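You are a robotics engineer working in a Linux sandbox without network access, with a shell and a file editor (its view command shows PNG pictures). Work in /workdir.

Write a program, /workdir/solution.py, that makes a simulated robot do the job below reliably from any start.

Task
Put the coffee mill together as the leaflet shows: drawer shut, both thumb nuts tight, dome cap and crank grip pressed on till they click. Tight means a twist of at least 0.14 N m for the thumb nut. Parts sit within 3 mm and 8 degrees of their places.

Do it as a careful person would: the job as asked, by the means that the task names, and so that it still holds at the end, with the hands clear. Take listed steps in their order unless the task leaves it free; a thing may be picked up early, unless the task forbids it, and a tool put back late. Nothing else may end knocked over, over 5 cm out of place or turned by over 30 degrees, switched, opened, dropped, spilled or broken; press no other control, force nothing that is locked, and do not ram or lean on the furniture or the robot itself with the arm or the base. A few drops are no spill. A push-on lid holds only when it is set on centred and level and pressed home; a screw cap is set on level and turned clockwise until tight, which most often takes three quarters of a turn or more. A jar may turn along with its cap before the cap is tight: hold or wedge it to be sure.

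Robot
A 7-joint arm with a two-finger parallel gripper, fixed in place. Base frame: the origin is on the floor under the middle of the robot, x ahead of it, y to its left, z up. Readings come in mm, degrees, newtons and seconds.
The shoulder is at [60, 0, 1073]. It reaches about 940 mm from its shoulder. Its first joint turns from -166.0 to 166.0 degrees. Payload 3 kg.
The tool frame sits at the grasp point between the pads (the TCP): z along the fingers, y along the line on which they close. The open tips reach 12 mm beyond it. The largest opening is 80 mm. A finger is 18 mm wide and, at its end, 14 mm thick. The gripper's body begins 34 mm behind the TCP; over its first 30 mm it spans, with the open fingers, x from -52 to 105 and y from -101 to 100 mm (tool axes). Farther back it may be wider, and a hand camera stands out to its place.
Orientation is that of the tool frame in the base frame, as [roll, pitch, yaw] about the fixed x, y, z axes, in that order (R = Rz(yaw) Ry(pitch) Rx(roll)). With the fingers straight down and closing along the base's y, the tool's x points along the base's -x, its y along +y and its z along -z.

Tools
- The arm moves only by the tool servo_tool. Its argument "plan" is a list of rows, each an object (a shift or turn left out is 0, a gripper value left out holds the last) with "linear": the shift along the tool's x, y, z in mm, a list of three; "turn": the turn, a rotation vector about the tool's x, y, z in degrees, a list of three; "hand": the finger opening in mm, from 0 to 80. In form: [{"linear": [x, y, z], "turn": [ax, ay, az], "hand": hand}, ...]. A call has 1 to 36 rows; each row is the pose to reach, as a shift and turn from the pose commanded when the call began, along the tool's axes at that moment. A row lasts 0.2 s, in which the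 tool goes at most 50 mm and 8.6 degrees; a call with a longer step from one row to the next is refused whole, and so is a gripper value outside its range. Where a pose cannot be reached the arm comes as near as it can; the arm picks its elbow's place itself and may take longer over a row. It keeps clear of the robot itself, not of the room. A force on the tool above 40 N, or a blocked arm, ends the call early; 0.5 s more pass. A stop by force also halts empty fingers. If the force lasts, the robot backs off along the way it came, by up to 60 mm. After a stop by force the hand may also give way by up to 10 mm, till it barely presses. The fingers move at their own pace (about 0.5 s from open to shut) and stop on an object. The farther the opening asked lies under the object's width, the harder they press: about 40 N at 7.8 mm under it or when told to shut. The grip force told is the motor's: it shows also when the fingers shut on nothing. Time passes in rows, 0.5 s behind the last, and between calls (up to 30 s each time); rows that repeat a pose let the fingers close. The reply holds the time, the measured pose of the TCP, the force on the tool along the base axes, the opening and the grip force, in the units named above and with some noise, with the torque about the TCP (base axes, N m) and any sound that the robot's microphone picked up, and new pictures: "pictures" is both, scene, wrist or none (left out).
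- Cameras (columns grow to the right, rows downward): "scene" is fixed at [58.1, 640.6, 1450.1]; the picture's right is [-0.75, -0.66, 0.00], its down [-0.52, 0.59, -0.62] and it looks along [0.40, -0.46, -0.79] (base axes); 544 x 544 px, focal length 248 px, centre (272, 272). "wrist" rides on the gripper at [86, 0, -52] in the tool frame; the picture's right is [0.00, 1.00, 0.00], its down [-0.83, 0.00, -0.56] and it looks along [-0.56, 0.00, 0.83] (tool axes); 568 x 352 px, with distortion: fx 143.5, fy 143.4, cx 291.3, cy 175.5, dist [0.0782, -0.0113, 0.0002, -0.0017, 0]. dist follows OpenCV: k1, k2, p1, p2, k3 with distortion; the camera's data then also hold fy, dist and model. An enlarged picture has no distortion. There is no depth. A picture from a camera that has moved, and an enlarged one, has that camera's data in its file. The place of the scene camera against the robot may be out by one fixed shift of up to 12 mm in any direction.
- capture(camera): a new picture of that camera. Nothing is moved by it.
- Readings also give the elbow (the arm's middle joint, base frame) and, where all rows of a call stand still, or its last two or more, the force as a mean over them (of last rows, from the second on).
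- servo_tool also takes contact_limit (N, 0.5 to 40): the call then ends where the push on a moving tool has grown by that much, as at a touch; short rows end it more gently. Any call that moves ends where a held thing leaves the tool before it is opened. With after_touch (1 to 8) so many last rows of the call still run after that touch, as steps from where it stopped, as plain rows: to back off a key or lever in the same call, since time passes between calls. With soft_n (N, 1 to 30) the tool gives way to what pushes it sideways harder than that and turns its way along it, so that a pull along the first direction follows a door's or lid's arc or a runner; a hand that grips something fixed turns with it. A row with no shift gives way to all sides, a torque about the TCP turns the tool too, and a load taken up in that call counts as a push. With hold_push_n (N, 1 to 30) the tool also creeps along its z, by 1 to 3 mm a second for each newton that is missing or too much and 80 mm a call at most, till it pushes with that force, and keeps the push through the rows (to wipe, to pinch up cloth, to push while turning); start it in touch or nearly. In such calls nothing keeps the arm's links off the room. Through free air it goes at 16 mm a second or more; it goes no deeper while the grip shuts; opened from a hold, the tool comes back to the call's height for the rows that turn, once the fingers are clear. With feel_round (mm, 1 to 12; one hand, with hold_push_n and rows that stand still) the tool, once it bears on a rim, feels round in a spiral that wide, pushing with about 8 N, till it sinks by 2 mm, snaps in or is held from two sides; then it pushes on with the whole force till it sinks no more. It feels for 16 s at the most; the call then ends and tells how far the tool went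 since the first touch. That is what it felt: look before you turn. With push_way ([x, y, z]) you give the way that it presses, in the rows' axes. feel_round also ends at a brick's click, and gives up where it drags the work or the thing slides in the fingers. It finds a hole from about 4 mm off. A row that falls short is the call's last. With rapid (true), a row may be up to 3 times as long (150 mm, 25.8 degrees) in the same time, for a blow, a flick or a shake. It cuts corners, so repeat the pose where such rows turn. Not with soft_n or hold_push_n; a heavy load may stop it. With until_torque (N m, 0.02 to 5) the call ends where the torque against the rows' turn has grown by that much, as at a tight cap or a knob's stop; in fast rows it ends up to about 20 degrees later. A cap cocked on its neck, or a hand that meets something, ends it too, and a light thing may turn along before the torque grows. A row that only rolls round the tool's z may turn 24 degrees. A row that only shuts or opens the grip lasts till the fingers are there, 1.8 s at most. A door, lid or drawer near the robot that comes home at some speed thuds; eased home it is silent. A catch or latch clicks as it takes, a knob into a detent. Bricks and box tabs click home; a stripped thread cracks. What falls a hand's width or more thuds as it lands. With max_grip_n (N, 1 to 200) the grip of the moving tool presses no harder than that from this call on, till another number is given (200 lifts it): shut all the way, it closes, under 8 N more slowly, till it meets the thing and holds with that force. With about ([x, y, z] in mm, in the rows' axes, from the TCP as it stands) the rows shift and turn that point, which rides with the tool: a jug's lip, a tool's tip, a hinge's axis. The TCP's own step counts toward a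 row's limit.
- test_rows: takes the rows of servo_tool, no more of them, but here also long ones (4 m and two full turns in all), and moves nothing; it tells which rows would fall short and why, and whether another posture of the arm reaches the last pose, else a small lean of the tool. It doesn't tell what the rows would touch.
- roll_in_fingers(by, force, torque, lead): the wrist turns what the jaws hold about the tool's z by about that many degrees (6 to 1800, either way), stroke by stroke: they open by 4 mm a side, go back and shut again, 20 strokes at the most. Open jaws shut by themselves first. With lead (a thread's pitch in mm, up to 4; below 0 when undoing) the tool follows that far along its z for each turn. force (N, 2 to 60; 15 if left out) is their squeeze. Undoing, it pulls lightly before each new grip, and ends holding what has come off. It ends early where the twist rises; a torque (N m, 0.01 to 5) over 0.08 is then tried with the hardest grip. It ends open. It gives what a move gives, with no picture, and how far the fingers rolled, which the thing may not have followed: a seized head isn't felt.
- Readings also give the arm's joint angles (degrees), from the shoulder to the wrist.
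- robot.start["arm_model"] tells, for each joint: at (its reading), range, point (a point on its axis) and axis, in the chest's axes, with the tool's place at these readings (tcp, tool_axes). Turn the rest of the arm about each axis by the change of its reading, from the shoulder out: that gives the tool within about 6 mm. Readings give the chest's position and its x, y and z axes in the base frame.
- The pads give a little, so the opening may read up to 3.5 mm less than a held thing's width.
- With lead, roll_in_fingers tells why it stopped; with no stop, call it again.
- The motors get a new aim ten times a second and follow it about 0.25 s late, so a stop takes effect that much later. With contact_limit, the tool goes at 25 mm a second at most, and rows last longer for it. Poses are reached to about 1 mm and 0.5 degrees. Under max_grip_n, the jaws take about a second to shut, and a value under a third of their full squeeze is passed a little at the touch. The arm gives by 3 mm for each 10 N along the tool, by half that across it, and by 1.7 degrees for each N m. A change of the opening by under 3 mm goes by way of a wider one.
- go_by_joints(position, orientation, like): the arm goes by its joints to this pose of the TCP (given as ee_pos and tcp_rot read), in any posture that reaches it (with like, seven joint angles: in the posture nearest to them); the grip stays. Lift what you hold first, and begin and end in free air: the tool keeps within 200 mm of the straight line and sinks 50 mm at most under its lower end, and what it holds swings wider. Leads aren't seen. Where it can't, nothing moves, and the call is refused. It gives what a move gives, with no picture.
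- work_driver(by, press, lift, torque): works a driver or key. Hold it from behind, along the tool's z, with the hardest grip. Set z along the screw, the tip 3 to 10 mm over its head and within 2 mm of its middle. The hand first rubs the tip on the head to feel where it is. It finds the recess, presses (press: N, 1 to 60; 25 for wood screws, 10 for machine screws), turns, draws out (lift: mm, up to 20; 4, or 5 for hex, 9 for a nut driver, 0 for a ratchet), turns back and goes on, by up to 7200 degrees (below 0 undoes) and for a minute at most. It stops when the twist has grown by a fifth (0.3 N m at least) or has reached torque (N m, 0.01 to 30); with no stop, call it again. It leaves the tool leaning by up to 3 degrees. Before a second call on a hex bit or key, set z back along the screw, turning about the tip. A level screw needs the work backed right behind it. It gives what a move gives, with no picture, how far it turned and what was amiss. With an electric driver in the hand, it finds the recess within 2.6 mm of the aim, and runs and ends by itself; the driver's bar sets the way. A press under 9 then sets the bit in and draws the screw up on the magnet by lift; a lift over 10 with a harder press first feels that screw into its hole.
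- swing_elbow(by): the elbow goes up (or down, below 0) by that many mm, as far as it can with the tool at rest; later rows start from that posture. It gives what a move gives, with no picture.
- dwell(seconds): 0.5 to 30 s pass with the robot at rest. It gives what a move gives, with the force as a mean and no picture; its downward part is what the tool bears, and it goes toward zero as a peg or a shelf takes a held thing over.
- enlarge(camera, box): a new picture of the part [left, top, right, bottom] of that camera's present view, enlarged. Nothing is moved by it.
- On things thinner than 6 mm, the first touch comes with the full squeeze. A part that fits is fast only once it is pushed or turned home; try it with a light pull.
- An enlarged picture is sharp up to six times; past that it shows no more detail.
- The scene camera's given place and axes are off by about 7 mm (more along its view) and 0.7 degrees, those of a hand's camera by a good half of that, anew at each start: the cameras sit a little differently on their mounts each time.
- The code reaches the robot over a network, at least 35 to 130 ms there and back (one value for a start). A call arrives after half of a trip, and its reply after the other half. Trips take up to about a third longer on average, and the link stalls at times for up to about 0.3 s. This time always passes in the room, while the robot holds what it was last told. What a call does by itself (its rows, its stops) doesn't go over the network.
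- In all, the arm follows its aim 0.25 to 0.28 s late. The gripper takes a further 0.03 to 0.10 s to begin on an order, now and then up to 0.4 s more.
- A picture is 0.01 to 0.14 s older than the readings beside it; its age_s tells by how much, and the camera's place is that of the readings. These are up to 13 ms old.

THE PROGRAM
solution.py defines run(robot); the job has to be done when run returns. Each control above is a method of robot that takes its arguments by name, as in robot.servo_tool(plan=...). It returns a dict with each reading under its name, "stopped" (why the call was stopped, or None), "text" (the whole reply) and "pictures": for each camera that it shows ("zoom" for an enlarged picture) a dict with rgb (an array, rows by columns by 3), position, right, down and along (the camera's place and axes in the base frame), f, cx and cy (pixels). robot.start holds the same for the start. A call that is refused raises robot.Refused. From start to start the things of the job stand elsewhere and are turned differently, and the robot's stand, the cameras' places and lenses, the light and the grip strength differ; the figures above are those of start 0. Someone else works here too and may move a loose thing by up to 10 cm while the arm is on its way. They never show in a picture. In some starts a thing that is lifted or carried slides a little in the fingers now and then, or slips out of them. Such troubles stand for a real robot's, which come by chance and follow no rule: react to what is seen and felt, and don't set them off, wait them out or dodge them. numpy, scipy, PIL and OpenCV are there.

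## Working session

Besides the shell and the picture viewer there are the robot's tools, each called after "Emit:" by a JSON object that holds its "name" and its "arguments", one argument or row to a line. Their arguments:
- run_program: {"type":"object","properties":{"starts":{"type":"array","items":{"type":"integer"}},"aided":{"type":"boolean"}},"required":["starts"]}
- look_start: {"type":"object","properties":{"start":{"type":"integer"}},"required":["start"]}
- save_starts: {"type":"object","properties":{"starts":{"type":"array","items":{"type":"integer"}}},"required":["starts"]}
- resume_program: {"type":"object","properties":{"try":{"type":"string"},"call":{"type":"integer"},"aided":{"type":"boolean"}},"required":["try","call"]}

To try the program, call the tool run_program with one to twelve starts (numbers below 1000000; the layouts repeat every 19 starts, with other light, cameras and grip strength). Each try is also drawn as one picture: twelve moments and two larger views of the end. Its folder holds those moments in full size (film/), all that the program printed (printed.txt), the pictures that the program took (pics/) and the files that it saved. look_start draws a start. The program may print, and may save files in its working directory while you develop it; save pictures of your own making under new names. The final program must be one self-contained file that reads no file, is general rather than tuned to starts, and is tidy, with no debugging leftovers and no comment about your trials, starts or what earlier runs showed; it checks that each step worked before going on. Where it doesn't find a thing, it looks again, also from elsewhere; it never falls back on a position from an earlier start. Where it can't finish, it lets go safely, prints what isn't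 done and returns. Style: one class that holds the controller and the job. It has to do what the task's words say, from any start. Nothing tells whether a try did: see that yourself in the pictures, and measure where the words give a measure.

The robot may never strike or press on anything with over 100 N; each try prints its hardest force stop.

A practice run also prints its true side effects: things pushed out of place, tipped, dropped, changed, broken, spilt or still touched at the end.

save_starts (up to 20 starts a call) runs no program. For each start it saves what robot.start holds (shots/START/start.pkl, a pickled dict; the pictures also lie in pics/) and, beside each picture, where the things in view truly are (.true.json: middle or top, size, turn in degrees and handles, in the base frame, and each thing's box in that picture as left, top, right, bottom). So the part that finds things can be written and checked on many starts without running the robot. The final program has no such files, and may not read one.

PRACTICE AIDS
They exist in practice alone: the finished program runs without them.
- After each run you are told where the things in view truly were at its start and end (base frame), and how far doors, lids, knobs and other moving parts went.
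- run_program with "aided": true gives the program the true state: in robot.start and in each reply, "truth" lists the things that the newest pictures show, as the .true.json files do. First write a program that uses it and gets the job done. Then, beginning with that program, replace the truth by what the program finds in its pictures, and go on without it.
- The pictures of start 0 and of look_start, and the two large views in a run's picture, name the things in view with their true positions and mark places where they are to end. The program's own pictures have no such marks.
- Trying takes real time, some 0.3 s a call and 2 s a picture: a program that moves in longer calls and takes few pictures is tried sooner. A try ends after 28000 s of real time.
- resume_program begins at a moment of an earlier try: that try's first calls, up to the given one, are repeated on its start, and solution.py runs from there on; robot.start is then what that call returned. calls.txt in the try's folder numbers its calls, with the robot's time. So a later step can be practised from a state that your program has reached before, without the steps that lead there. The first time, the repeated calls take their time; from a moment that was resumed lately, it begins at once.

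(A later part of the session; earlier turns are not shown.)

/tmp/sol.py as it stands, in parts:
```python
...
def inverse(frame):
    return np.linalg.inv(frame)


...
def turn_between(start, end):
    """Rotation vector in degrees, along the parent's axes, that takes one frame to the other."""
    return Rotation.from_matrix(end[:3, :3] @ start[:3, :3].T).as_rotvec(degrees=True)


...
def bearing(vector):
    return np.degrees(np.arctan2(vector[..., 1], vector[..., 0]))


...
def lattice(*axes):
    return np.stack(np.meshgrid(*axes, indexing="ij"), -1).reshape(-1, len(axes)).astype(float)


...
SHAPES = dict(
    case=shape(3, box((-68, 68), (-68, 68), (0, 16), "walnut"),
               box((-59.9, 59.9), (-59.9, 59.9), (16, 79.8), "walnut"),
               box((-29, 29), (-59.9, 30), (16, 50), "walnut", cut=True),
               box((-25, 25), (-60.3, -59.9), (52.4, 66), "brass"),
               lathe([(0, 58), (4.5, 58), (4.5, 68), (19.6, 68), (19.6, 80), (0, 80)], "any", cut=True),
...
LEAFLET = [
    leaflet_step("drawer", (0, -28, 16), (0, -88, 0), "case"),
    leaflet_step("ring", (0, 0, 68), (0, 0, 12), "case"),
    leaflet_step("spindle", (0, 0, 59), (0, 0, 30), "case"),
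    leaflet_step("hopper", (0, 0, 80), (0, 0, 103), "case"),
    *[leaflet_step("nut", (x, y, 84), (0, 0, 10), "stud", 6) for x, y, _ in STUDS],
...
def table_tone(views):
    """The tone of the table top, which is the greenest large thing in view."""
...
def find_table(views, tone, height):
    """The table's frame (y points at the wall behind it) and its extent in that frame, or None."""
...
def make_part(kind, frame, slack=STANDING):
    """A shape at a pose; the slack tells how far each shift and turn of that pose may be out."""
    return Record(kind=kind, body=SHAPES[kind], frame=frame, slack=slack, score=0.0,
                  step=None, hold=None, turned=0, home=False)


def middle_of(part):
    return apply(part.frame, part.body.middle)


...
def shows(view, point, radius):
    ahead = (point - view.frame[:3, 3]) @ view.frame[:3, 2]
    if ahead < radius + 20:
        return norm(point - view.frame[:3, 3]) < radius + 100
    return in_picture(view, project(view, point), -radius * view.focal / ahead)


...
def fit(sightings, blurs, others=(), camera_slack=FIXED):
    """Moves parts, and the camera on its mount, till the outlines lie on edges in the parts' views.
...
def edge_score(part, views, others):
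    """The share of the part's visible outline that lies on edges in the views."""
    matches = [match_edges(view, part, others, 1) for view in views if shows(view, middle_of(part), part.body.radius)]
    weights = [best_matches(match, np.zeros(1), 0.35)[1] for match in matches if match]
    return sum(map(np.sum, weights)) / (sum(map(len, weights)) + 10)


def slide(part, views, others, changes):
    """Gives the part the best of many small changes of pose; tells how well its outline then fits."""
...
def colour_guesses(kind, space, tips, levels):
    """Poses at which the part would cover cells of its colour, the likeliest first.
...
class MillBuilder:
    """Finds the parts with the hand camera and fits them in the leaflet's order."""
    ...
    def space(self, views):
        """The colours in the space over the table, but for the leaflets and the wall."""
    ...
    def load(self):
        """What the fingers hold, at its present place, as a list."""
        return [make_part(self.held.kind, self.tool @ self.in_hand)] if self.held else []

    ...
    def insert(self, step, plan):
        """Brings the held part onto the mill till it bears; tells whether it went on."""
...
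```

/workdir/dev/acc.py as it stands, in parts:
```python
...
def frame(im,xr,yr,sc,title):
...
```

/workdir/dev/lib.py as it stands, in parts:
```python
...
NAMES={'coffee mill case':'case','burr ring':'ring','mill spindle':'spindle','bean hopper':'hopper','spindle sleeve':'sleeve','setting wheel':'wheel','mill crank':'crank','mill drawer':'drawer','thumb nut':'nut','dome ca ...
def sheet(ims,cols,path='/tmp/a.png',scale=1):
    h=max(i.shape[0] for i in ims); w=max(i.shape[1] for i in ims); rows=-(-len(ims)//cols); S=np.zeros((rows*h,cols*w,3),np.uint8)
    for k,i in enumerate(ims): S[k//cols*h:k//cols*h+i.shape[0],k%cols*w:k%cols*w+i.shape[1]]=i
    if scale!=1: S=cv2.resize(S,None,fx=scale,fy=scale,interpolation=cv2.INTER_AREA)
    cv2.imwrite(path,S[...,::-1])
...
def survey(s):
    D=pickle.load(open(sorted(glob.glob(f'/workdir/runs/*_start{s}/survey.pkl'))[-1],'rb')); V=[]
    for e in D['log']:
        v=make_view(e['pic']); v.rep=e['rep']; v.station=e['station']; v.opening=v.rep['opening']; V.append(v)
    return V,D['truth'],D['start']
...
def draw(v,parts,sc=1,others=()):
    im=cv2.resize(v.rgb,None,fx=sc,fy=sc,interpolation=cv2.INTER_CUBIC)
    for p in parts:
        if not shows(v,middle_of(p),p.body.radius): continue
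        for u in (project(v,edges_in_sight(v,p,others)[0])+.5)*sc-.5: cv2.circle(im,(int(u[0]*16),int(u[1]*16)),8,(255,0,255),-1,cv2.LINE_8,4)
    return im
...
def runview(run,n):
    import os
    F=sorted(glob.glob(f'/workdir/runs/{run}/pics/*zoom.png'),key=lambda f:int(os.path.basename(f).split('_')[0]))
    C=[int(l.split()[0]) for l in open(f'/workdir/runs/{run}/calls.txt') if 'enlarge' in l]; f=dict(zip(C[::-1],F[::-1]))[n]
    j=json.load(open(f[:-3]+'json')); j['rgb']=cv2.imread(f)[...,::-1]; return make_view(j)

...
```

```bash
cd /workdir && cat src/m4_job.py; cat dev/h_log.py dev/h_a.py dev/build.py
```

```text
    # ------------------------------------------------------------ handling

    def grip(self, plan):
        """Goes over a loose part, sees that it is still there, and shuts the fingers on it."""
        part, width = plan.part, HOLDS[plan.part.kind][0]
        hold = inverse(part.frame) @ plan.pick
        above = pose(max(40, cloud_of([part])[:, 2].max() - plan.pick[2, 3] + 30) * UP)
        self.set_fingers(plan.opening)
        self.travel(above @ plan.pick @ plan.offset)
        self.sight(part)
        self.move(above @ part.frame @ hold @ plan.offset)
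        self.creep(part.frame @ hold @ plan.offset)
        self.sight(part)
        self.move(part.frame @ hold @ plan.offset)
        self.set_fingers(0)
        if not width - 4 < self.reading["opening"] < width + 2:
            self.set_fingers(plan.opening)
            raise RuntimeError(f"the fingers missed the {name_of(part.kind)}")
        miss = (inverse(self.tool) @ part.frame @ hold)[:3, 3]
        self.held, self.in_hand, self.sounds = part, pose(miss * (1, 0, 1)) @ inverse(hold), ""

    def pick_up(self, plan):
        self.grip(plan)
        self.move(moved(self.aim, 25 * UP), 5)
        self.check_hold()

    def let_go(self):
        part, self.held = self.held, None
        part.frame, part.hold = self.tool @ self.in_hand, inverse(self.in_hand)
        self.set_fingers(HOLDS[part.kind][0] + 8)
        return part

    def set_down(self, depth):
        """Lowers the held part till it bears, lets go and rises."""
        self.feel(moved(self.aim, -depth * UP), 8 if self.held.kind == "case" else 4, 1.5)
        self.let_go()
        self.rise(50)

    def set_aside(self, part, kept_free=()):
        """Puts a part down in the open, where it is out of the way and can be gripped afresh."""
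        if not self.held:
            self.pick_up(self.plan_aside(part, kept_free))
        plan = self.plan_aside(part, kept_free)
        self.travel(moved(plan.place, 20 * UP))
        self.set_down(26)
        part.frame, part.slack = plan.seat, STANDING
        self.sight(part)

    def site_case(self):
        """Turns and shifts the case to where the drawer can go in and the hand has room."""
        plan = self.plan_site()
        if plan:
            kept_free = [make_part("case", frame) for frame in plan.way[::8]]
            for part in plan.in_the_way:
                self.set_aside(part, kept_free + [make_part("drawer", plan.seat @ pose((0, -130, 0)))])
            self.grip(plan)
            way = [frame @ inverse(self.in_hand) for frame in plan.way]
            self.move(way[0], 3)
            require(self.follow(way), "the case met something")
            self.set_down((way[-1] - plan.place)[2, 3] + 3)
            plan.part.frame = plan.seat
            self.sight(plan.part)

    def host_offset(self, step, seat):
        """How far the tip of what a part goes onto stands off the line over that part's seat."""
        if step.host == "case":
            return np.zeros(3)
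        fitted, spot = self.part(step.host, fitted=True), apply(self.part("case").frame, step.seat[:3, 3] + step.entry)
        host = make_part(step.host, fitted.frame if fitted else seat @ pose(-4 * UP), (1, 1, 0.05, 0.1, 0.1, 3))
        if not track(host, [self.look_at(spot + 25 * CORNERS)], self.others(fitted, self.part("case")), 3):
            return np.zeros(3)
        return (apply(host.frame, (CRANK_THROW * (step.host == "crank"), 0, host.body.high[2])) - spot) * (1, 1, 0)

    def advance(self, goal, way, force):
        """Feels its way to a pose, going on after a graze; tells how far short of it the tool stays."""
        short = np.inf
        while True:
            free = self.feel(goal, force, 0.3 * force)
            before, short = short, (goal - self.tool)[:3, 3] @ way
            if free or short < 3 or before - short < 3:
                return short

    def insert(self, step, plan):
        """Brings the held part onto the mill till it bears; tells whether it went on."""
        case, force = self.part("case"), dict(drawer=3, grip=2).get(step.kind, 5)
        seat, out = inverse(case.frame) @ plan.seat, case.frame[:3, :3] @ unit(step.entry)
        entry = norm(step.entry) - DRAWER_LEFT_OUT * (step.kind == "drawer")

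        def tool_at(distance, offset=0):
            return pose(out * distance + offset) @ case.frame @ seat @ inverse(self.in_hand)

        self.travel(tool_at(entry + 10, 30 * UP))
        self.sight_mill()
        if not self.check_hold():
            return False
        self.creep(tool_at(entry + 6), 8)
        for peck in apply(pose(turn=turn_onto(UP, out)), PECKS):
            if not self.check_hold():
                return False
            self.sight_mill()
            offset = self.host_offset(step, case.frame @ seat) + peck
            self.move(tool_at(entry + 3, offset))
            short = self.advance(tool_at(-2, offset), -out, force) - 2
            self.note("short", step.kind, short, offset)
            if short < step.proud + 4:
                return True
            self.move(tool_at(entry + 6, offset), 4)
        self.set_aside(self.held)
        return False

    def put_on(self, step):
        """Fetches a part for the step and leaves it on the mill; it is gripped anew where a grasp does not serve."""
        for _ in range(10):
            if step.kind == "drawer" and not self.held:
                self.site_case()
            plan = self.best_plan(step)
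            if not plan:
                self.set_aside(self.held or self.part(step.kind))
            elif not self.held:
                self.pick_up(plan)
            elif self.insert(step, plan):
                part = self.let_go()
                part.step = step
                self.rise(50)
                return part
        raise RuntimeError(f"the {name_of(step.kind)} does not go on")

    # ------------------------------------------------------------ fastening

    def shut(self, drawer):
        """Pushes the drawer's front home with a finger on each side of the knob."""
        case = self.part("case")
        home, inward = drawer.step.seat @ pose((0, -18.5, 1)) @ drawer.hold, case.frame[:3, 1]
        start = pose((0, -DRAWER_LEFT_OUT - 12, 0)) @ home
        self.set_fingers(28)
        self.travel(moved(case.frame @ start, 40 * UP))
        self.creep(case.frame @ start)
        short = self.advance(moved(case.frame @ home, 3 * inward), inward, 3) - 3
        self.note("shut", short)
        self.move(moved(self.aim, -8 * inward), 4)
        self.rise(70)

    def tighten(self, nut):
        """Runs a nut down in quick light strokes, then turns it slowly till it has twice borne the torque."""
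        case, step, width = self.part("case"), nut.step, HOLDS["nut"][0]
        headings = self.nut_stroke(step, case.frame, self.obstacles(self.others(nut)))
        require(len(headings) > 3, "there is no room to turn the thumb nut")
        span, height, borne = headings[0] - headings[-1], HOLDS["nut"][1][0] + tip_depth(0), 0

        def stroke_start():
            return hand_pose(nut.frame[:3, 3] + height * UP, headings[0])

        nut.frame, nut.slack = case.frame @ step.seat, STANDING
        self.set_fingers(width + 9)
        self.travel(moved(stroke_start(), 36 * UP))
        while borne < 2:
            to_go = step.proud - nut.turned / 360 * THREAD_PITCH
            require(to_go > -4, "the thumb nut does not get tight")
            nut.frame[2, 3] = (case.frame @ step.seat)[2, 3] + max(0, to_go)
            self.sight(nut)
            self.creep(stroke_start())
            if to_go > 0.6:
                self.set_fingers(width - 3.5)
                self.twist(-span, 23)
            else:
                self.set_fingers(0)
                strain = np.mean([self.act("dwell", self.aim, seconds=0.5)["moment"][2] for _ in range(3)])
                self.twist(-span, 2.7, until_torque=float(max(0.1, NUT_TORQUE - strain)))
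            turned = wrap(headings[0] - heading_of(self.tool))
            borne = (borne if turned < 30 else 0) + 1 if "torque" in str(self.reading["stopped"]) else 0
            nut.turned += turned
            self.note("stroke", to_go, turned, borne, self.reading["moment"][2], self.reading["finger_force"])
            self.set_fingers(width + 9)
            require(self.twist(turned, 23), "the hand met something on its way")
        self.rise(40)

    def press(self, part):
        """Presses on a part's top with the shut finger tips, by and by harder, till it clicks or is plainly home."""
        spot = apply(self.part("case").frame @ part.step.seat, (part.body.high[2] + tip_depth(0) + 4) * UP)
        tool = self.poses_over(spot, heading_of(self.aim), 0, self.others(part))[0]
        self.set_fingers(0)
        self.travel(moved(tool, 15 * UP))
        self.feel(tool, 2, 1)
        rest = self.act("dwell", self.aim, seconds=1)["mean force"][2]
        for _ in range(35):
            self.follow([moved(self.aim, -0.4 * UP)] * 2)
            self.note("push", (self.tool - tool)[2, 3] + 4, self.reading["mean force"][2] - rest, self.sounds)
            if "snap" in self.sounds or self.reading["mean force"][2] - rest > PRESS_FORCE:
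                break
        self.sounds = ""
        self.move(moved(self.aim, 10 * UP), 1.5)
        self.rise(30)

    def inspect(self, part):
        """Looks at a fitted part, from other sides if need be; tells whether it sits as the leaflet shows."""
        case, step = self.part("case"), part.step
        spot, heading = apply(case.frame, step.seat[:3, 3] + 0.6 * step.entry), heading_of(self.aim)
        spot[2] = cloud_of([case] + [other for other in self.parts if other.step])[:, 2].max() + 35
        self.set_fingers(80)
        for tool in self.poses_over(spot, heading if step.entry[2] else bearing(case.frame[:3, 1]), 80, self.parts)[:4]:
            self.travel(tool)
            self.sight_mill()
            seat = min(self.seats(step, case.frame), key=lambda seat: norm(turn_between(seat, part.frame)))
            seat, out = seat @ CRANK_SAG if part.kind == "crank" else seat, case.frame[:3, :3] @ unit(step.entry)
            seen = make_part(part.kind, seat, (0.5, 0.5, 1, 1, 1, 4) if step.entry[2] else STANDING)
            views = [self.look_at(cloud_of([seen]))]
            slide(seen, views, self.others(part), np.arange(-2, 25, 0.5)[:, None] * out)
            found = track(seen, views, self.others(part), 1)
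            self.note("inspect", step.kind, found, seen.score, case.frame[:3, :3].T @ (seen.frame - seat)[:3, 3], turn_between(seat, seen.frame))
            if found and norm((seen.frame - seat)[:3, 3]) < 2.5 and norm(turn_between(seat, seen.frame)) < 6:
                part.frame = moved(seat, turn=turn_between(seat, seen.frame) * UP)
                return True
        return False

    # ------------------------------------------------------------ the job

    def do_step(self, step):
        """Does what is left to do of one step of the leaflet, and checks it."""
        part = next((part for part in self.parts if part.step is step), None)
        if not part:
            if not self.part(step.kind):
                self.survey([step.kind])
            part = self.put_on(step)
        fasten = dict(drawer=self.shut, nut=self.tighten, cap=self.press, grip=self.press).get(part.kind)
        if fasten and (not part.home or part.kind == "cap"):
            fasten(part)
        part.home = self.inspect(part) and "pop" not in self.sounds
        if not (part.home or fasten):
            part.step = None
        require(part.home, f"the {name_of(part.kind)} does not sit as it should")

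    def recover(self):
        """Backs off from whatever went wrong, and looks the table over anew."""
        if self.held and self.held.kind == "case":
            self.set_down(50)
        if not self.held:
            self.set_fingers(self.reading["opening"] + 8)
        self.feel(moved(self.aim, 30 * UP), 15, 4)
        if abs(self.reading["joint angles"][2]) > 60:
            self.unwind()
        self.survey(["case"])

    def persist(self, step):
        """Does a step, starting over from a fresh look after each trouble."""
        for attempt in range(ATTEMPTS):
            try:
                if attempt:
                    self.recover()
                return self.do_step(step)
            except (RuntimeError, self.robot.Refused) as trouble:
                print(f"Fitting the {name_of(step.kind)}: {trouble}.")
        raise RuntimeError(f"{ATTEMPTS} attempts failed")

    def withdraw(self):
        """Leaves the hand empty and clear of the work."""
        with suppress(RuntimeError, self.robot.Refused):
            if self.held and self.held.kind != "case":
                self.set_aside(self.held)
        with suppress(RuntimeError, self.robot.Refused):
            if self.held:
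                self.set_down(self.tool[2, 3] - self.table.frame[2, 3])
            self.set_fingers(self.reading["opening"] + 8)
            self.feel(moved(self.aim, 60 * UP), 15, 4)

    def build(self):
        """Follows the leaflet. The cap is pressed again at the end, since pressing the grip can lever it loose."""
        to_do = LEAFLET + [step for kind in ("cap", "drawer") for step in LEAFLET if step.kind == kind]
        try:
            self.locate_table()
            self.first_survey()
            if self.missing():
                self.survey(["case"])
            while to_do:
                self.persist(to_do[0])
                to_do.pop(0)
            print("The coffee mill is put together.")
        except (RuntimeError, LookupError, self.robot.Refused) as trouble:
            print(f"Stopped: {trouble}. Not done: {', '.join(dict.fromkeys(name_of(step.kind) for step in to_do))}.")
        finally:
            self.withdraw()


def run(robot):
    MillBuilder(robot).build()
import pickle,time,traceback,os
np.set_printoptions(precision=2,suppress=True,linewidth=220)
LOG=open('log.txt','w',buffering=1)
TN={'coffee mill case':'case','burr ring':'ring','mill spindle':'spindle','bean hopper':'hopper','spindle sleeve':'sleeve','setting wheel':'wheel','mill crank':'crank','mill drawer':'drawer','thumb nut':'nut','dome cap':'cap','crank grip':'grip','parts block':'block'}
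def note(*a): print(*[f'{x:.2f}' if isinstance(x,float) else x for x in a],file=LOG)
MillBuilder.note=staticmethod(note)
class Proxy:
    def __init__(s,robot,n=0): s.r=robot; s.n=n; s.start=robot.start; s.Refused=robot.Refused; s.truth=[]
    def __getattr__(s,k):
        def call(**kw):
            r=getattr(s.r,k)(**kw); s.n+=1
            if r.get('truth'): s.truth=r['truth']
            LAST.n,LAST.truth=s.n,s.truth
            if k not in('enlarge','capture','test_rows'):
                note(' ',s.n,k,len(kw.get('plan',())),{a:b for a,b in kw.items() if a not in('plan','position','orientation','like')} or '',r['clock'],r['ee_pos'],'F',r['ft_force'],'M',r['moment'][2],'o',r['opening'],'q',*np.rint(r['joint angles']).astype(int),str(r['stopped'] or '').replace('the force on the tool changed by as much as was asked','TOUCH').replace('stopped in ','')[:200],'HEARD '+str(r['heard']) if r.get('heard') else '')
            elif r.get('heard'): note(' ',s.n,k,'HEARD',r['heard'])
            return r
        return call
LAST=Record(n=0,truth=[],view=None)
def keep(tag,v,**k):
    v=dict(vars(v)); v.pop('tones'); v['rgb']=cv2.imencode('.png',v['rgb'])[1]; v['cover']=[(o.kind,o.frame) for o in v['cover']]
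    pickle.dump(dict(tag=tag,n=LAST.n,view=v,truth=LAST.truth,**k),open('looks.pkl','ab'))
def watch():
    zm=MillBuilder.zoom
    def zoom(b,*a): LAST.view=zm(b,*a); return LAST.view
    MillBuilder.zoom=zoom
    g=globals(); tr=g['track']
    def track(part,views,others,*a):
        f=part.frame; ok=tr(part,views,others,*a)
        if len(views)==1: keep('track',views[0],kind=part.kind,before=f,after=part.frame,slack=part.slack,others=[(o.kind,o.frame) for o in others],score=part.score)
        note('   track',LAST.n,part.kind,len(views),ok,float(part.score),(part.frame-f)[:3,3],turn_between(f,part.frame)); return ok
    g['track']=track
    ch=MillBuilder.check_hold
    def check_hold(b,*a):
        f=b.in_hand; r=ch(b,*a); p=b.load()[0]; keep('hold',LAST.view,kind=p.kind,before=f,after=b.in_hand,tool=b.tool)
        t=[x for x in b.robot.truth if TN.get(x['name'])==p.kind and 'centre' in x]; t=min(t,key=lambda x:norm(middle_of(p)-x['centre'])) if t else None
        note('   hold',b.robot.n,p.kind,float(b.held.score),(b.in_hand-f)[:3,3],turn_between(f,b.in_hand),*(['true-est',t['centre']-middle_of(p),'tilt',t.get('tilt'),float(tilt(p.frame))] if t else [])); return r
    MillBuilder.check_hold=check_hold
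def save_state(b,tag):
    d={k:v for k,v in vars(b).items() if k not in('robot','parts','held','reading')}
    d['parts']=[{k:(LEAFLET.index(v) if False else [i for i,s in enumerate(LEAFLET) if s is v][0] if k=='step' and v else v) for k,v in vars(p).items() if k!='body'} for p in b.parts]
    d['held']=[i for i,p in enumerate(b.parts) if p is b.held]; d['n']=b.robot.n
    pickle.dump(d,open(f'state_{b.robot.n}.pkl','wb')); note('STATE',b.robot.n,tag)
def load_state(robot,path):
    d=pickle.load(open(path,'rb')); b=MillBuilder.__new__(MillBuilder); vars(b).update(d); b.robot=Proxy(robot,d['n'])
    b.parts=[Record(**p,body=SHAPES[p['kind']]) for p in d['parts']]
    for p in b.parts: vars(p).setdefault('turned',0); p.step=None if p.step is None else LEAFLET[p.step]
    b.held=b.parts[d['held'][0]] if d['held'] else None; b.reading=b.robot.dwell(seconds=.5); b.aim=d.get('aim',b.tool); return b
def run(robot):
    watch(); b=MillBuilder(Proxy(robot)); ds=MillBuilder.do_step; ts=MillBuilder.take_stock
    def do_step(b,step):
        save_state(b,step.kind)
        try: return ds(b,step)
        except Exception as e: note('TROUBLE',b.robot.n,step.kind,repr(e),' < '.join(f.name for f in traceback.extract_tb(e.__traceback__)[:1:-1])); raise
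    def take_stock(b,views):
        ts(b,views); note('STOCK',b.robot.n,*[f'{p.kind[:3]} {p.score:.2f}'+(f'/t{tilt(p.frame):.0f}' if tilt(p.frame)>5 else '') for p in b.parts if not p.step],'MISSING' if b.missing() else '',*b.missing())
        if len(b.shunned)+len(b.missing()) or any(tilt(p.frame)>45 for p in b.parts):
            pickle.dump([{**{k:x for k,x in vars(v).items() if k!='tones'},'rgb':cv2.imencode('.png',v.rgb)[1],'cover':[(o.kind,o.frame) for o in v.cover]} for v in views],open(f'views_{b.robot.n}.pkl','wb')); save_state(b,'stock')
    MillBuilder.do_step=do_step; MillBuilder.take_stock=take_stock
    try: b.build()
    except Exception as e: note(traceback.format_exc()); print(repr(e))
    b.robot.capture(camera='wrist'); note('END',[(TN[t['name']],t['centre'],t['yaw'],t['tilt']) for t in b.robot.truth if t['name'] in TN])
import glob,sys
def source(): return ''.join(open(f).read() for f in sorted(glob.glob('/workdir/src/*.py')))
if __name__=='__main__':
    s=source()
    for h in sys.argv[1:]: s+='\n\n'+open(f'/workdir/dev/{h}.py').read()
    compile(s,'solution.py','exec'); open('/workdir/solution.py','w').write(s); print(len(s.splitlines()),'lines')
```

```bash
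cd /workdir; cat dev/lib.py dev/off.py dev/maps.py dev/ed.py dev/sh.sh dev/st.py dev/lk.py; cat dev/h_a.py
```

```text
import glob,pickle,sys,json,time
sys.path.insert(0,'/workdir/dev')
import build; open("/tmp/sol.py","w").write(build.source()); exec(compile(build.source(),"/tmp/sol.py","exec"))
np.set_printoptions(precision=2,suppress=True,linewidth=200)
NAMES={'coffee mill case':'case','burr ring':'ring','mill spindle':'spindle','bean hopper':'hopper','spindle sleeve':'sleeve','setting wheel':'wheel','mill crank':'crank','mill drawer':'drawer','thumb nut':'nut','dome cap':'cap','crank grip':'grip','parts block':'block'}
def sheet(ims,cols,path='/tmp/a.png',scale=1):
    h=max(i.shape[0] for i in ims); w=max(i.shape[1] for i in ims); rows=-(-len(ims)//cols); S=np.zeros((rows*h,cols*w,3),np.uint8)
    for k,i in enumerate(ims): S[k//cols*h:k//cols*h+i.shape[0],k%cols*w:k%cols*w+i.shape[1]]=i
    if scale!=1: S=cv2.resize(S,None,fx=scale,fy=scale,interpolation=cv2.INTER_AREA)
    cv2.imwrite(path,S[...,::-1])
def toolof(r): return pose(r['ee_pos'],Rotation.from_euler('xyz',r['tcp_rot'],degrees=True).as_rotvec(degrees=True))
def survey(s):
    D=pickle.load(open(sorted(glob.glob(f'/workdir/runs/*_start{s}/survey.pkl'))[-1],'rb')); V=[]
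    for e in D['log']:
        v=make_view(e['pic']); v.rep=e['rep']; v.station=e['station']; v.opening=v.rep['opening']; V.append(v)
    return V,D['truth'],D['start']
def truepart(t):
    k=NAMES[t['name']]; T=pose(t['centre'][:2]+[t['foot_top_z'][0]],[0,0,t['yaw']])
    if k=='crank': T=T@pose((-37.5,0,0))
    p=make_part(k,T); p.truth=t; return p
def trueparts(T):
    out=[]
    for t in T:
        if t['name'] in NAMES and not any(p.truth['name']==t['name'] and norm(np.subtract(p.truth['centre'],t['centre']))<6 for p in out): out.append(truepart(t))
    return out
def draw(v,parts,sc=1,others=()):
    im=cv2.resize(v.rgb,None,fx=sc,fy=sc,interpolation=cv2.INTER_CUBIC)
    for p in parts:
        if not shows(v,middle_of(p),p.body.radius): continue
        for u in (project(v,edges_in_sight(v,p,others)[0])+.5)*sc-.5: cv2.circle(im,(int(u[0]*16),int(u[1]*16)),8,(255,0,255),-1,cv2.LINE_8,4)
    return im
def calibrated(s):
    V,T,st=survey(s); c,L=pickle.load(open('/workdir/dev/cal.pkl','rb'))[s]
    for v in V: v.frame=v.told@c
    return V,[make_part(k,f) for k,f in L],st
def crops(V,p,n=8,size=150,mm=None,over=True,others=()):
    out=[]
    for v in V:
        u=project(v,middle_of(p))
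        if shows(v,middle_of(p),0):
            h=(mm or 1.5*p.body.radius)*pixels_per_mm(v,middle_of(p)); k=size/2/h; M=np.array([[k,0,size/2-k*u[0]],[0,k,size/2-k*u[1]]]); im=cv2.warpAffine(v.rgb,M,(size,size),flags=cv2.INTER_CUBIC)
            if over:
                for q in project(v,edges_in_sight(v,p,others)[0])*k+M[:,2]:
                    if 0<=q.min() and q.max()<size-1: im[int(q[1]+.5),int(q[0]+.5)]=(255,0,255)
            out.append(im[::-1,::-1])
    return (out+[np.zeros((size,size,3),np.uint8)]*n)[:n]
def pixels_per_mm(view, point): return view.focal / max((point - view.frame[:3, 3]) @ view.frame[:3, 2], 1)

def runview(run,n):
    import os
    F=sorted(glob.glob(f'/workdir/runs/{run}/pics/*zoom.png'),key=lambda f:int(os.path.basename(f).split('_')[0]))
    C=[int(l.split()[0]) for l in open(f'/workdir/runs/{run}/calls.txt') if 'enlarge' in l]; f=dict(zip(C[::-1],F[::-1]))[n]
    j=json.load(open(f[:-3]+'json')); j['rgb']=cv2.imread(f)[...,::-1]; return make_view(j)

def looks(run):
    out={}
    with open(f'/workdir/runs/{run}/looks.pkl','rb') as f:
        while True:
            try: d=pickle.load(f)
            except EOFError: return out
            v=Record(**d['view']); v.rgb=cv2.imdecode(v.rgb,1); v.cover=[make_part(*c) for c in v.cover]; d['view']=v; d['others']=[make_part(*c) for c in d.get('others',[])]; out[d['n']]=Record(**d)

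def fk(am,q):
    P=np.array(am['point']+[am['tcp']])+[0,0,1073]; A=np.array(am['axis']); R=np.array(am['tool_axes']).T
    for i in range(7):
        r=Rotation.from_rotvec(unit(A[i])*(q[i]-am['at'][i]),degrees=True).as_matrix(); P[i:]=(P[i:]-P[i])@r.T+P[i]; A[i:]=A[i:]@r.T; R=r@R
    return P,A,pose(P[7],Rotation.from_matrix(R).as_rotvec(degrees=True))
import sys; sys.path.insert(0,'/workdir/dev')
from lib import *
def bare_builder(st):
    b=MillBuilder.__new__(MillBuilder); b.reading=st; b.shoulder=np.array([60,0,1073.]); b.reading_bias=np.zeros(3); b.parts=[]; b.held=b.in_hand=None; b.clutter=np.zeros((0,3)); b.mount_error=np.eye(4); b.shunned=[]; return b
def cover(v,mount):
    T=v.told@inverse(mount); v.cover=[make_part("finger",T@pose(turn=(0,0,k))@pose((0,v.rep['opening']/2,0))) for k in (0,180)]
def replay(s):
    if s<10:
        V,P,st=calibrated(s); T=survey(s)[1]; b=bare_builder(st); W=V[2:]; b.mount=inverse(toolof(W[0].rep))@W[0].told
        for v in W: cover(v,b.mount)
        b.tone=table_tone(W); b.table=find_table(W,b.tone,np.median([p.frame[2,3] for p in P if p.kind in('case','hopper','block')]))
    else:
        D=pickle.load(open(sorted(glob.glob(f'/workdir/runs/*_start{s}/survey2.pkl'))[-1],'rb')); b=bare_builder(D['start']); b.mount=D['mount']; b.table=D['table']; V=[]; T=D['truth']
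        for e in D['log']: v=make_view(e['pic']); v.rep=e['rep']; cover(v,b.mount); V.append(v)
        pad=[v for v in V if v.rep['opening']<5][0]; W=[v for v in V if v is not pad]; b.calibrate(W,pad)
    return b,W,T
def perr(f,P):
    def e(p):
        d=norm(middle_of(f)-(p.truth['centre'] if p.truth['tilt']>3 else middle_of(p))); a=turn_between(f.frame,p.frame)[2]
        return d+(abs(tilt(f.frame)-p.truth['tilt'])/3 if f.body.round else abs((a+90)%180-90) if f.kind in('hopper','block') else abs(a))
    return min([e(p) for p in P if p.kind==f.kind] or [999])
def stored(s):
    d=pickle.load(open(f'/tmp/w{s}.pkl','rb')); b=bare_builder(d['st']); b.table=d['table']; b.clutter=d['clutter']; b.parts=[make_part(k,f) for k,f in d['parts']]; return b
if __name__=='__main__':
  for s in map(int,sys.argv[1:]):
    t0=time.time(); b,W,T=replay(s); t1=time.time(); b.take_stock(W); P=trueparts(T)
    print(s,b.table.frame[2,3].round(1),*[f'{p.kind[:3]} {p.score:.2f}{"" if perr(p,P)<3 else " WRONG%.0f"%perr(p,P)}'.replace('0.','.') for p in b.parts],'MISSING' if b.missing() else '',*b.missing(),round(t1-t0),round(time.time()-t1),flush=True)
    pickle.dump(dict(st={k:v for k,v in b.reading.items() if k!='pictures'},table=b.table,clutter=b.clutter,parts=[(p.kind,p.frame) for p in b.parts],truth=T),open(f'/tmp/w{s}.pkl','wb'))
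import sys; sys.path.insert(0,'/workdir/dev')
from off import *
def tablemap(b,extra=(),k=.42,label=''):
    im=np.full((int(520*k),int(1150*k),3),255,np.uint8); back=inverse(b.table.frame)
    def put(P,c):
        q=apply(back,P); u=np.c_[(q[:,0]+620)*k,(b.table.high[1]+10-q[:,1])*k].astype(int); ok=(u>=0).all(1)&(u<im.shape[1::-1]).all(1); im[u[ok,1],u[ok,0]]=c
    put(b.clutter,(150,150,150))
    for p in b.parts: put(apply(p.frame,p.body.creases[:,0]),(0,0,0) if p.kind!='case' else (200,0,0))
    for p in extra: put(apply(p.frame,p.body.creases[:,0]),(0,0,255))
    cv2.rectangle(im,(0,0),(im.shape[1]-1,im.shape[0]-1),(0,150,0)); cv2.putText(im,label,(5,im.shape[0]-8),0,.5,(0,0,0)); return im
if __name__=='__main__': sheet([tablemap(stored(s),label=str(s)) for s in range(19)],3)
def sub(p,a,b):
    p='/workdir/'+p; s=open(p).read(); assert s.count(a)==1,(p,s.count(a),a); open(p,'w').write(s.replace(a,b))
def between(p,a,b,new):
    p='/workdir/'+p; s=open(p).read(); i=s.index(a); j=s.index(b,i+1) if b else len(s); open(p,'w').write(s[:i]+new+s[j:])
#!/bin/bash
grep -E "${2:-^[a-zA-Z]|row |HEARD|False}" /workdir/runs/$1/log.txt | sed 's/; the commanded.*\(got\|one\)//; s/servo_tool//; s/.contact_limit.: //; s/ q [-0-9 ]*/ /' | cut -c1-${3:-170}
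import sys,glob,re,collections
run=sys.argv[1]; what=sys.argv[2:]
D=collections.defaultdict(list)
num=lambda l:[float(x) for x in re.findall(r'-?\d+\.?\d*(?:e[-+]\d+)?',l)]
f=lambda x:f'{x:.1f}'.replace('-0.0','0').replace('0.0','0') if abs(x)<.05 else f'{x:.1f}'
for d in sorted(glob.glob(f'/workdir/runs/{run}_start*'),key=lambda d:int(d.split('start')[1])):
    s=d.split('start')[1]
    for l in open(d+'/log.txt'):
        w=l.split(); n=num(l)
        if not w: continue
        if w[0]=='short': D['short',w[1]].append(f'{s}:{f(n[0])}'+(f'({f((n[1]**2+n[2]**2)**.5)})' if n[1] else ''))
        if w[0]=='inspect': D['inspect',w[1]].append(f'{s}:{n[0]:.2f}'.replace(':0.',':.')+f'/{f((n[1]**2+n[2]**2)**.5)}/{f(n[3])}/{sum(x*x for x in n[4:7])**.5:.0f}')
        if w[0]=='shut': D['short','shut'].append(f'{s}:{f(n[0])}')
for k,v in D.items():
    if k[0] in what: print(*k,*v)
import sys; sys.path.insert(0,'/workdir/dev')
from lib import *
# usage: lk.py cols scale RUN:n,n,.. ...
ims=[]
for a in sys.argv[3:]:
  r,ns=a.split(':'); L=looks(r)
  for n in map(int,ns.split(',')):
    n=max(k for k in L if k<=n); d=L[n]; im=draw(d.view,[make_part(d.kind,d.after)],1,d.others)[::-1,::-1].copy(); cv2.putText(im,f'{r[9:]}:{n}',(4,18),0,.6,(255,0,0),2); ims.append(im)
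sheet(ims,int(sys.argv[1]),scale=float(sys.argv[2]))
def run(robot):
    watch(); b=MillBuilder(Proxy(robot)); ds=MillBuilder.do_step; ts=MillBuilder.take_stock
    def do_step(b,step):
        save_state(b,step.kind)
        try: return ds(b,step)
        except Exception as e: note('TROUBLE',b.robot.n,step.kind,repr(e),' < '.join(f.name for f in traceback.extract_tb(e.__traceback__)[:1:-1])); raise
    def take_stock(b,views):
        ts(b,views); note('STOCK',b.robot.n,*[f'{p.kind[:3]} {p.score:.2f}'+(f'/t{tilt(p.frame):.0f}' if tilt(p.frame)>5 else '') for p in b.parts if not p.step],'MISSING' if b.missing() else '',*b.missing())
        if len(b.shunned)+len(b.missing()) or any(tilt(p.frame)>45 for p in b.parts):
            pickle.dump([{**{k:x for k,x in vars(v).items() if k!='tones'},'rgb':cv2.imencode('.png',v.rgb)[1],'cover':[(o.kind,o.frame) for o in v.cover]} for v in views],open(f'views_{b.robot.n}.pkl','wb')); save_state(b,'stock')
    MillBuilder.do_step=do_step; MillBuilder.take_stock=take_stock
    try: b.build()
    except Exception as e: note(traceback.format_exc()); print(repr(e))
    b.robot.capture(camera='wrist'); note('END',[(TN[t['name']],t['centre'],t['yaw'],t['tilt']) for t in b.robot.truth if t['name'] in TN])
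```

```bash
cd /workdir && ls runs/026_start7; cat runs/026_start7/printed.txt; cut -c1-220 runs/026_start7/log.txt | head -40
```

```text
calls.txt
film
film.png
log.txt
pics
printed.txt
solution.py
state_131.pkl
state_196.pkl
state_264.pkl
state_64.pkl
views_131.pkl
views_196.pkl
views_264.pkl
views_64.pkl
Stopped: the case is not to be found. Not done: drawer, burr ring, spindle, hopper, thumb nut, sleeve, setting wheel, crank, dome cap, crank grip.
  1 dwell 0 {'seconds': 0.5} 1.10 [490.5, 231.5, 1034.6] F [-0.5, 0.0, -0.9] M 0.03 o 79.90 q 28 -8 0 133 0 54 28  
  4 servo_tool 9  4.10 [405.6, 511.1, 989.7] F [0.2, 0.0, 0.1] M -0.05 o 79.90 q 42 17 15 109 -5 55 3  
  9 servo_tool 15  8.30 [329.0, 603.1, 969.5] F [-0.5, 0.6, 0.0] M 0.00 o 79.90 q 44 28 28 98 -27 60 -72  
  15 servo_tool 3  10.80 [329.1, 603.1, 969.6] F [-0.5, 0.0, 0.0] M 0.01 o 0.00 q 44 28 28 98 -27 60 -72  
  17 servo_tool 3  12.60 [329.1, 603.1, 969.6] F [0.6, -0.1, 0.5] M -0.02 o 80.00 q 44 28 28 98 -27 60 -72  
  18 servo_tool 15  16.20 [231.0, 626.8, 971.0] F [0.0, -0.3, -0.4] M 0.01 o 80.00 q 30 28 49 110 -30 44 -161  
  25 servo_tool 9  19.60 [-70.9, 635.6, 970.8] F [0.4, 0.2, -0.4] M 0.01 o 80.00 q 50 32 57 109 -37 47 -157  
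  32 servo_tool 15  24.10 [37.3, 591.7, 959.8] F [0.6, -0.3, 0.3] M 0.03 o 80.00 q 53 19 41 116 -16 50 -79  
  39 servo_tool 11  27.80 [-183.7, 518.8, 991.0] F [1.0, -0.1, 0.5] M 0.00 o 80.00 q 78 18 40 110 -12 66 8  
  45 servo_tool 15  32.10 [-120.9, 607.2, 970.5] F [-0.2, -0.7, -0.5] M 0.00 o 80.00 q 86 22 23 106 -10 54 96  
  52 servo_tool 7  35.00 [100.0, 599.2, 979.4] F [-0.9, -0.8, -0.7] M 0.02 o 80.00 q 66 16 18 113 6 52 84  
  58 servo_tool 13  38.90 [115.8, 519.0, 990.3] F [-0.2, 0.4, 0.2] M 0.00 o 80.00 q 61 -3 23 137 2 35 -1  
STOCK 64 hop 0.32 blo 0.28 spi 0.32/t23 whe 0.42/t40 sle 0.28/t98 MISSING case drawer crank grip ring nut nut cap
STATE 64 stock
  65 servo_tool 3  71.10 [115.8, 519.0, 990.2] F [0.5, -0.3, 0.7] M 0.00 o 80.00 q 61 -2 23 137 2 35 -1  
  66 servo_tool 8  73.50 [389.5, 512.0, 989.9] F [-0.3, 0.6, 0.4] M 0.04 o 80.00 q 52 15 6 111 -2 54 1  
  71 servo_tool 15  77.70 [311.8, 603.5, 990.5] F [-0.4, 0.2, 0.5] M -0.01 o 80.00 q 52 24 20 99 -21 60 -76  
  72 servo_tool 2  78.70 [310.4, 602.9, 967.6] F [0.4, -0.4, 0.3] M 0.03 o 80.00 q 52 26 20 100 -22 58 -75  
  79 servo_tool 15  83.20 [210.1, 623.2, 967.7] F [0.5, -0.9, -0.2] M -0.01 o 80.00 q 39 23 40 113 -22 41 -166  
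  86 servo_tool 9  86.40 [-89.6, 623.8, 970.1] F [-1.3, 0.7, -0.1] M 0.03 o 80.00 q 58 26 49 112 -28 43 -162  
  93 servo_tool 15  90.80 [19.4, 582.2, 968.7] F [-0.8, 0.7, -0.5] M -0.01 o 80.00 q 60 16 35 118 -11 50 -82  
  94 servo_tool 2  91.80 [19.8, 582.2, 957.5] F [-0.2, -0.1, 0.0] M -0.01 o 80.00 q 60 17 35 118 -12 49 -81  
  101 servo_tool 2  93.60 [20.1, 582.2, 987.8] F [0.1, 0.1, -0.4] M 0.02 o 80.00 q 59 14 36 117 -10 52 -83  
  102 servo_tool 10  96.20 [-199.3, 502.2, 986.4] F [0.4, 0.0, -0.3] M 0.00 o 80.00 q 84 16 35 112 -10 65 7  
  108 servo_tool 15  100.60 [-140.1, 593.1, 987.3] F [-0.2, 0.3, -0.6] M 0.02 o 80.00 q 90 19 21 107 -8 55 95  
  109 servo_tool 2  101.60 [-139.9, 592.5, 968.7] F [0.2, 0.3, -0.2] M 0.00 o 80.00 q 90 20 20 108 -9 53 96  
  116 servo_tool 2  103.50 [-139.5, 592.2, 977.7] F [1.1, 0.5, 0.3] M 0.00 o 80.00 q 90 20 21 108 -8 54 95  
  117 servo_tool 7  106.30 [79.3, 593.3, 977.5] F [-0.2, 0.7, -0.2] M 0.01 o 80.00 q 71 14 15 115 8 52 83  
  124 servo_tool 2  108.40 [79.3, 593.1, 988.1] F [0.5, -1.0, 0.7] M 0.00 o 80.00 q 71 14 16 114 8 53 83  
  125 servo_tool 13  111.70 [100.0, 513.2, 988.1] F [0.4, 0.5, 0.7] M 0.02 o 80.00 q 66 -3 19 139 2 35 -2  
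   track 131 hopper 51 True 0.29 [-0.06 -0.24  0.29] [-0.03 -0.33 -0.02]
   track 131 block 51 False 0.24 [0. 0. 0.] [0. 0. 0.]
   track 131 spindle 51 True 0.28 [-6.7   1.25  0.77] [ 0.63  0.3  -0.24]
   track 131 wheel 51 True 0.31 [-2.47 -4.57 -0.21] [-0.12  1.52  1.27]
   track 131 sleeve 51 False 0.26 [0. 0. 0.] [0. 0. 0.]
STOCK 131 hop 0.30 spi 0.29/t16 whe 0.34 rin 0.27/t90 nut 0.26 MISSING case block drawer crank grip nut sleeve cap
STATE 131 stock
  132 servo_tool 3  143.70 [99.8, 513.2, 988.2] F [0.0, 1.0, 0.0] M 0.00 o 80.00 q 66 -3 19 139 2 35 -2  
  133 servo_tool 10  146.40 [450.2, 462.7, 988.4] F [0.0, -0.1, -0.4] M -0.02 o 80.00 q 52 15 -3 112 1 53 -21  
  134 servo_tool 2  147.40 [450.5, 462.4, 948.3] F [0.9, 0.5, -0.6] M -0.03 o 80.00 q 52 18 -2 114 1 49 -20  
```

```bash
cd /workdir && export OMP_NUM_THREADS=1 OPENBLAS_NUM_THREADS=1 && cat >> dev/lib.py <<'EOF'

def runviews(run,n):
    out=[]
    for d in pickle.load(open(f'/workdir/runs/{run}/views_{n}.pkl','rb')):
        v=Record(**d); v.rgb=cv2.imdecode(v.rgb,1); v.cover=[make_part(*c) for c in v.cover]
        logs=np.log(cv2.GaussianBlur(v.rgb.astype(np.float32),(0,0),1.2)+6); v.tones=logs@np.float32([[1,-0.5,1/3],[0,1,1/3],[-1,-0.5,1/3]]); out.append(v)
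    return out
def runstate(run,n):
    d=pickle.load(open(f'/workdir/runs/{run}/state_{n}.pkl','rb')); b=MillBuilder.__new__(MillBuilder); vars(b).update(d)
    b.parts=[Record(**p,body=SHAPES[p['kind']]) for p in d['parts']]
    for p in b.parts: p.step=None if p.step is None else LEAFLET[p.step]
    b.held=b.parts[d['held'][0]] if d['held'] else None; b.note=lambda *a:None
    b.reading=dict(opening=80,ee_pos=b.aim[:3,3],tcp_rot=Rotation.from_matrix(b.aim[:3,:3]).as_euler('xyz',degrees=True)); return b
EOF
cat > /tmp/t.py <<'EOF'
import sys; sys.path.insert(0,'/workdir/dev')
from lib import *
R='026_start7'; b=runstate(R,64); V=runviews(R,64); pad=runview(R,16)
print('mount_error',b.mount_error[:3,3],turn_between(np.eye(4),b.mount_error),b.table.frame[2,3],b.tone)
tool=pad.told@inverse(b.mount); span=np.arange(-14,15)
pads=make_part("pads",tool,(3,3,3,.01,.01,.01))
for _ in range(2): print(slide(pads,[pad],[],lattice(span,span,span))); span=span/4
fit([(pads,[pad])],(1,.6,.3)); print((inverse(tool)@pads.frame)[:3,3],edge_score(pads,[pad],[]))
ims=[draw(pad,[pads])[::-1,::-1]]
for v in V+[pad]: v.frame=v.told@inverse(b.mount)@inverse(pads.frame)@pad.told
b.tone=table_tone(V); b.table=find_table(V,b.tone,740); sp=b.space(V)
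L=[make_part(k,f) for k in('case','hopper','block') for f in colour_guesses(k,sp,[np.eye(4)],[0])[:1]]
for p in L: print(p.kind,p.frame[:3,3],bearing(p.frame[:3,0]))
for t in survey(7)[1]:
  if NAMES.get(t['name']) in('case','hopper','block'): print(t['name'],t['centre'],t['yaw'])
k=0
for v in V:
  if shows(v,middle_of(L[0]),0) and k<5: ims.append(draw(v,L)[::-1,::-1]); k+=1
sheet(ims,3,scale=.8)
EOF
python3 /tmp/t.py
```

```text
mount_error [7.05 1.58 8.84] [ 0.68 -0.73 -0.59] 738.6190800657228 [0.03 0.1  5.  ]
0.3555076403495593
0.21970533713316306
[  5.16 -14.02  -1.68] 0.21699405902290447
case [201.1  634.06 740.  ] 63.58015267175572
hopper [390.37 590.75 739.7 ] 14.14018691588785
block [  1.13 637.55 740.  ] 169.15625000000003
coffee mill case [215.0, 618.0, 787.0] -117.0
bean hopper [400.0, 579.0, 769.0] 99.0
parts block [2.0, 647.0, 747.0] -2.0
```

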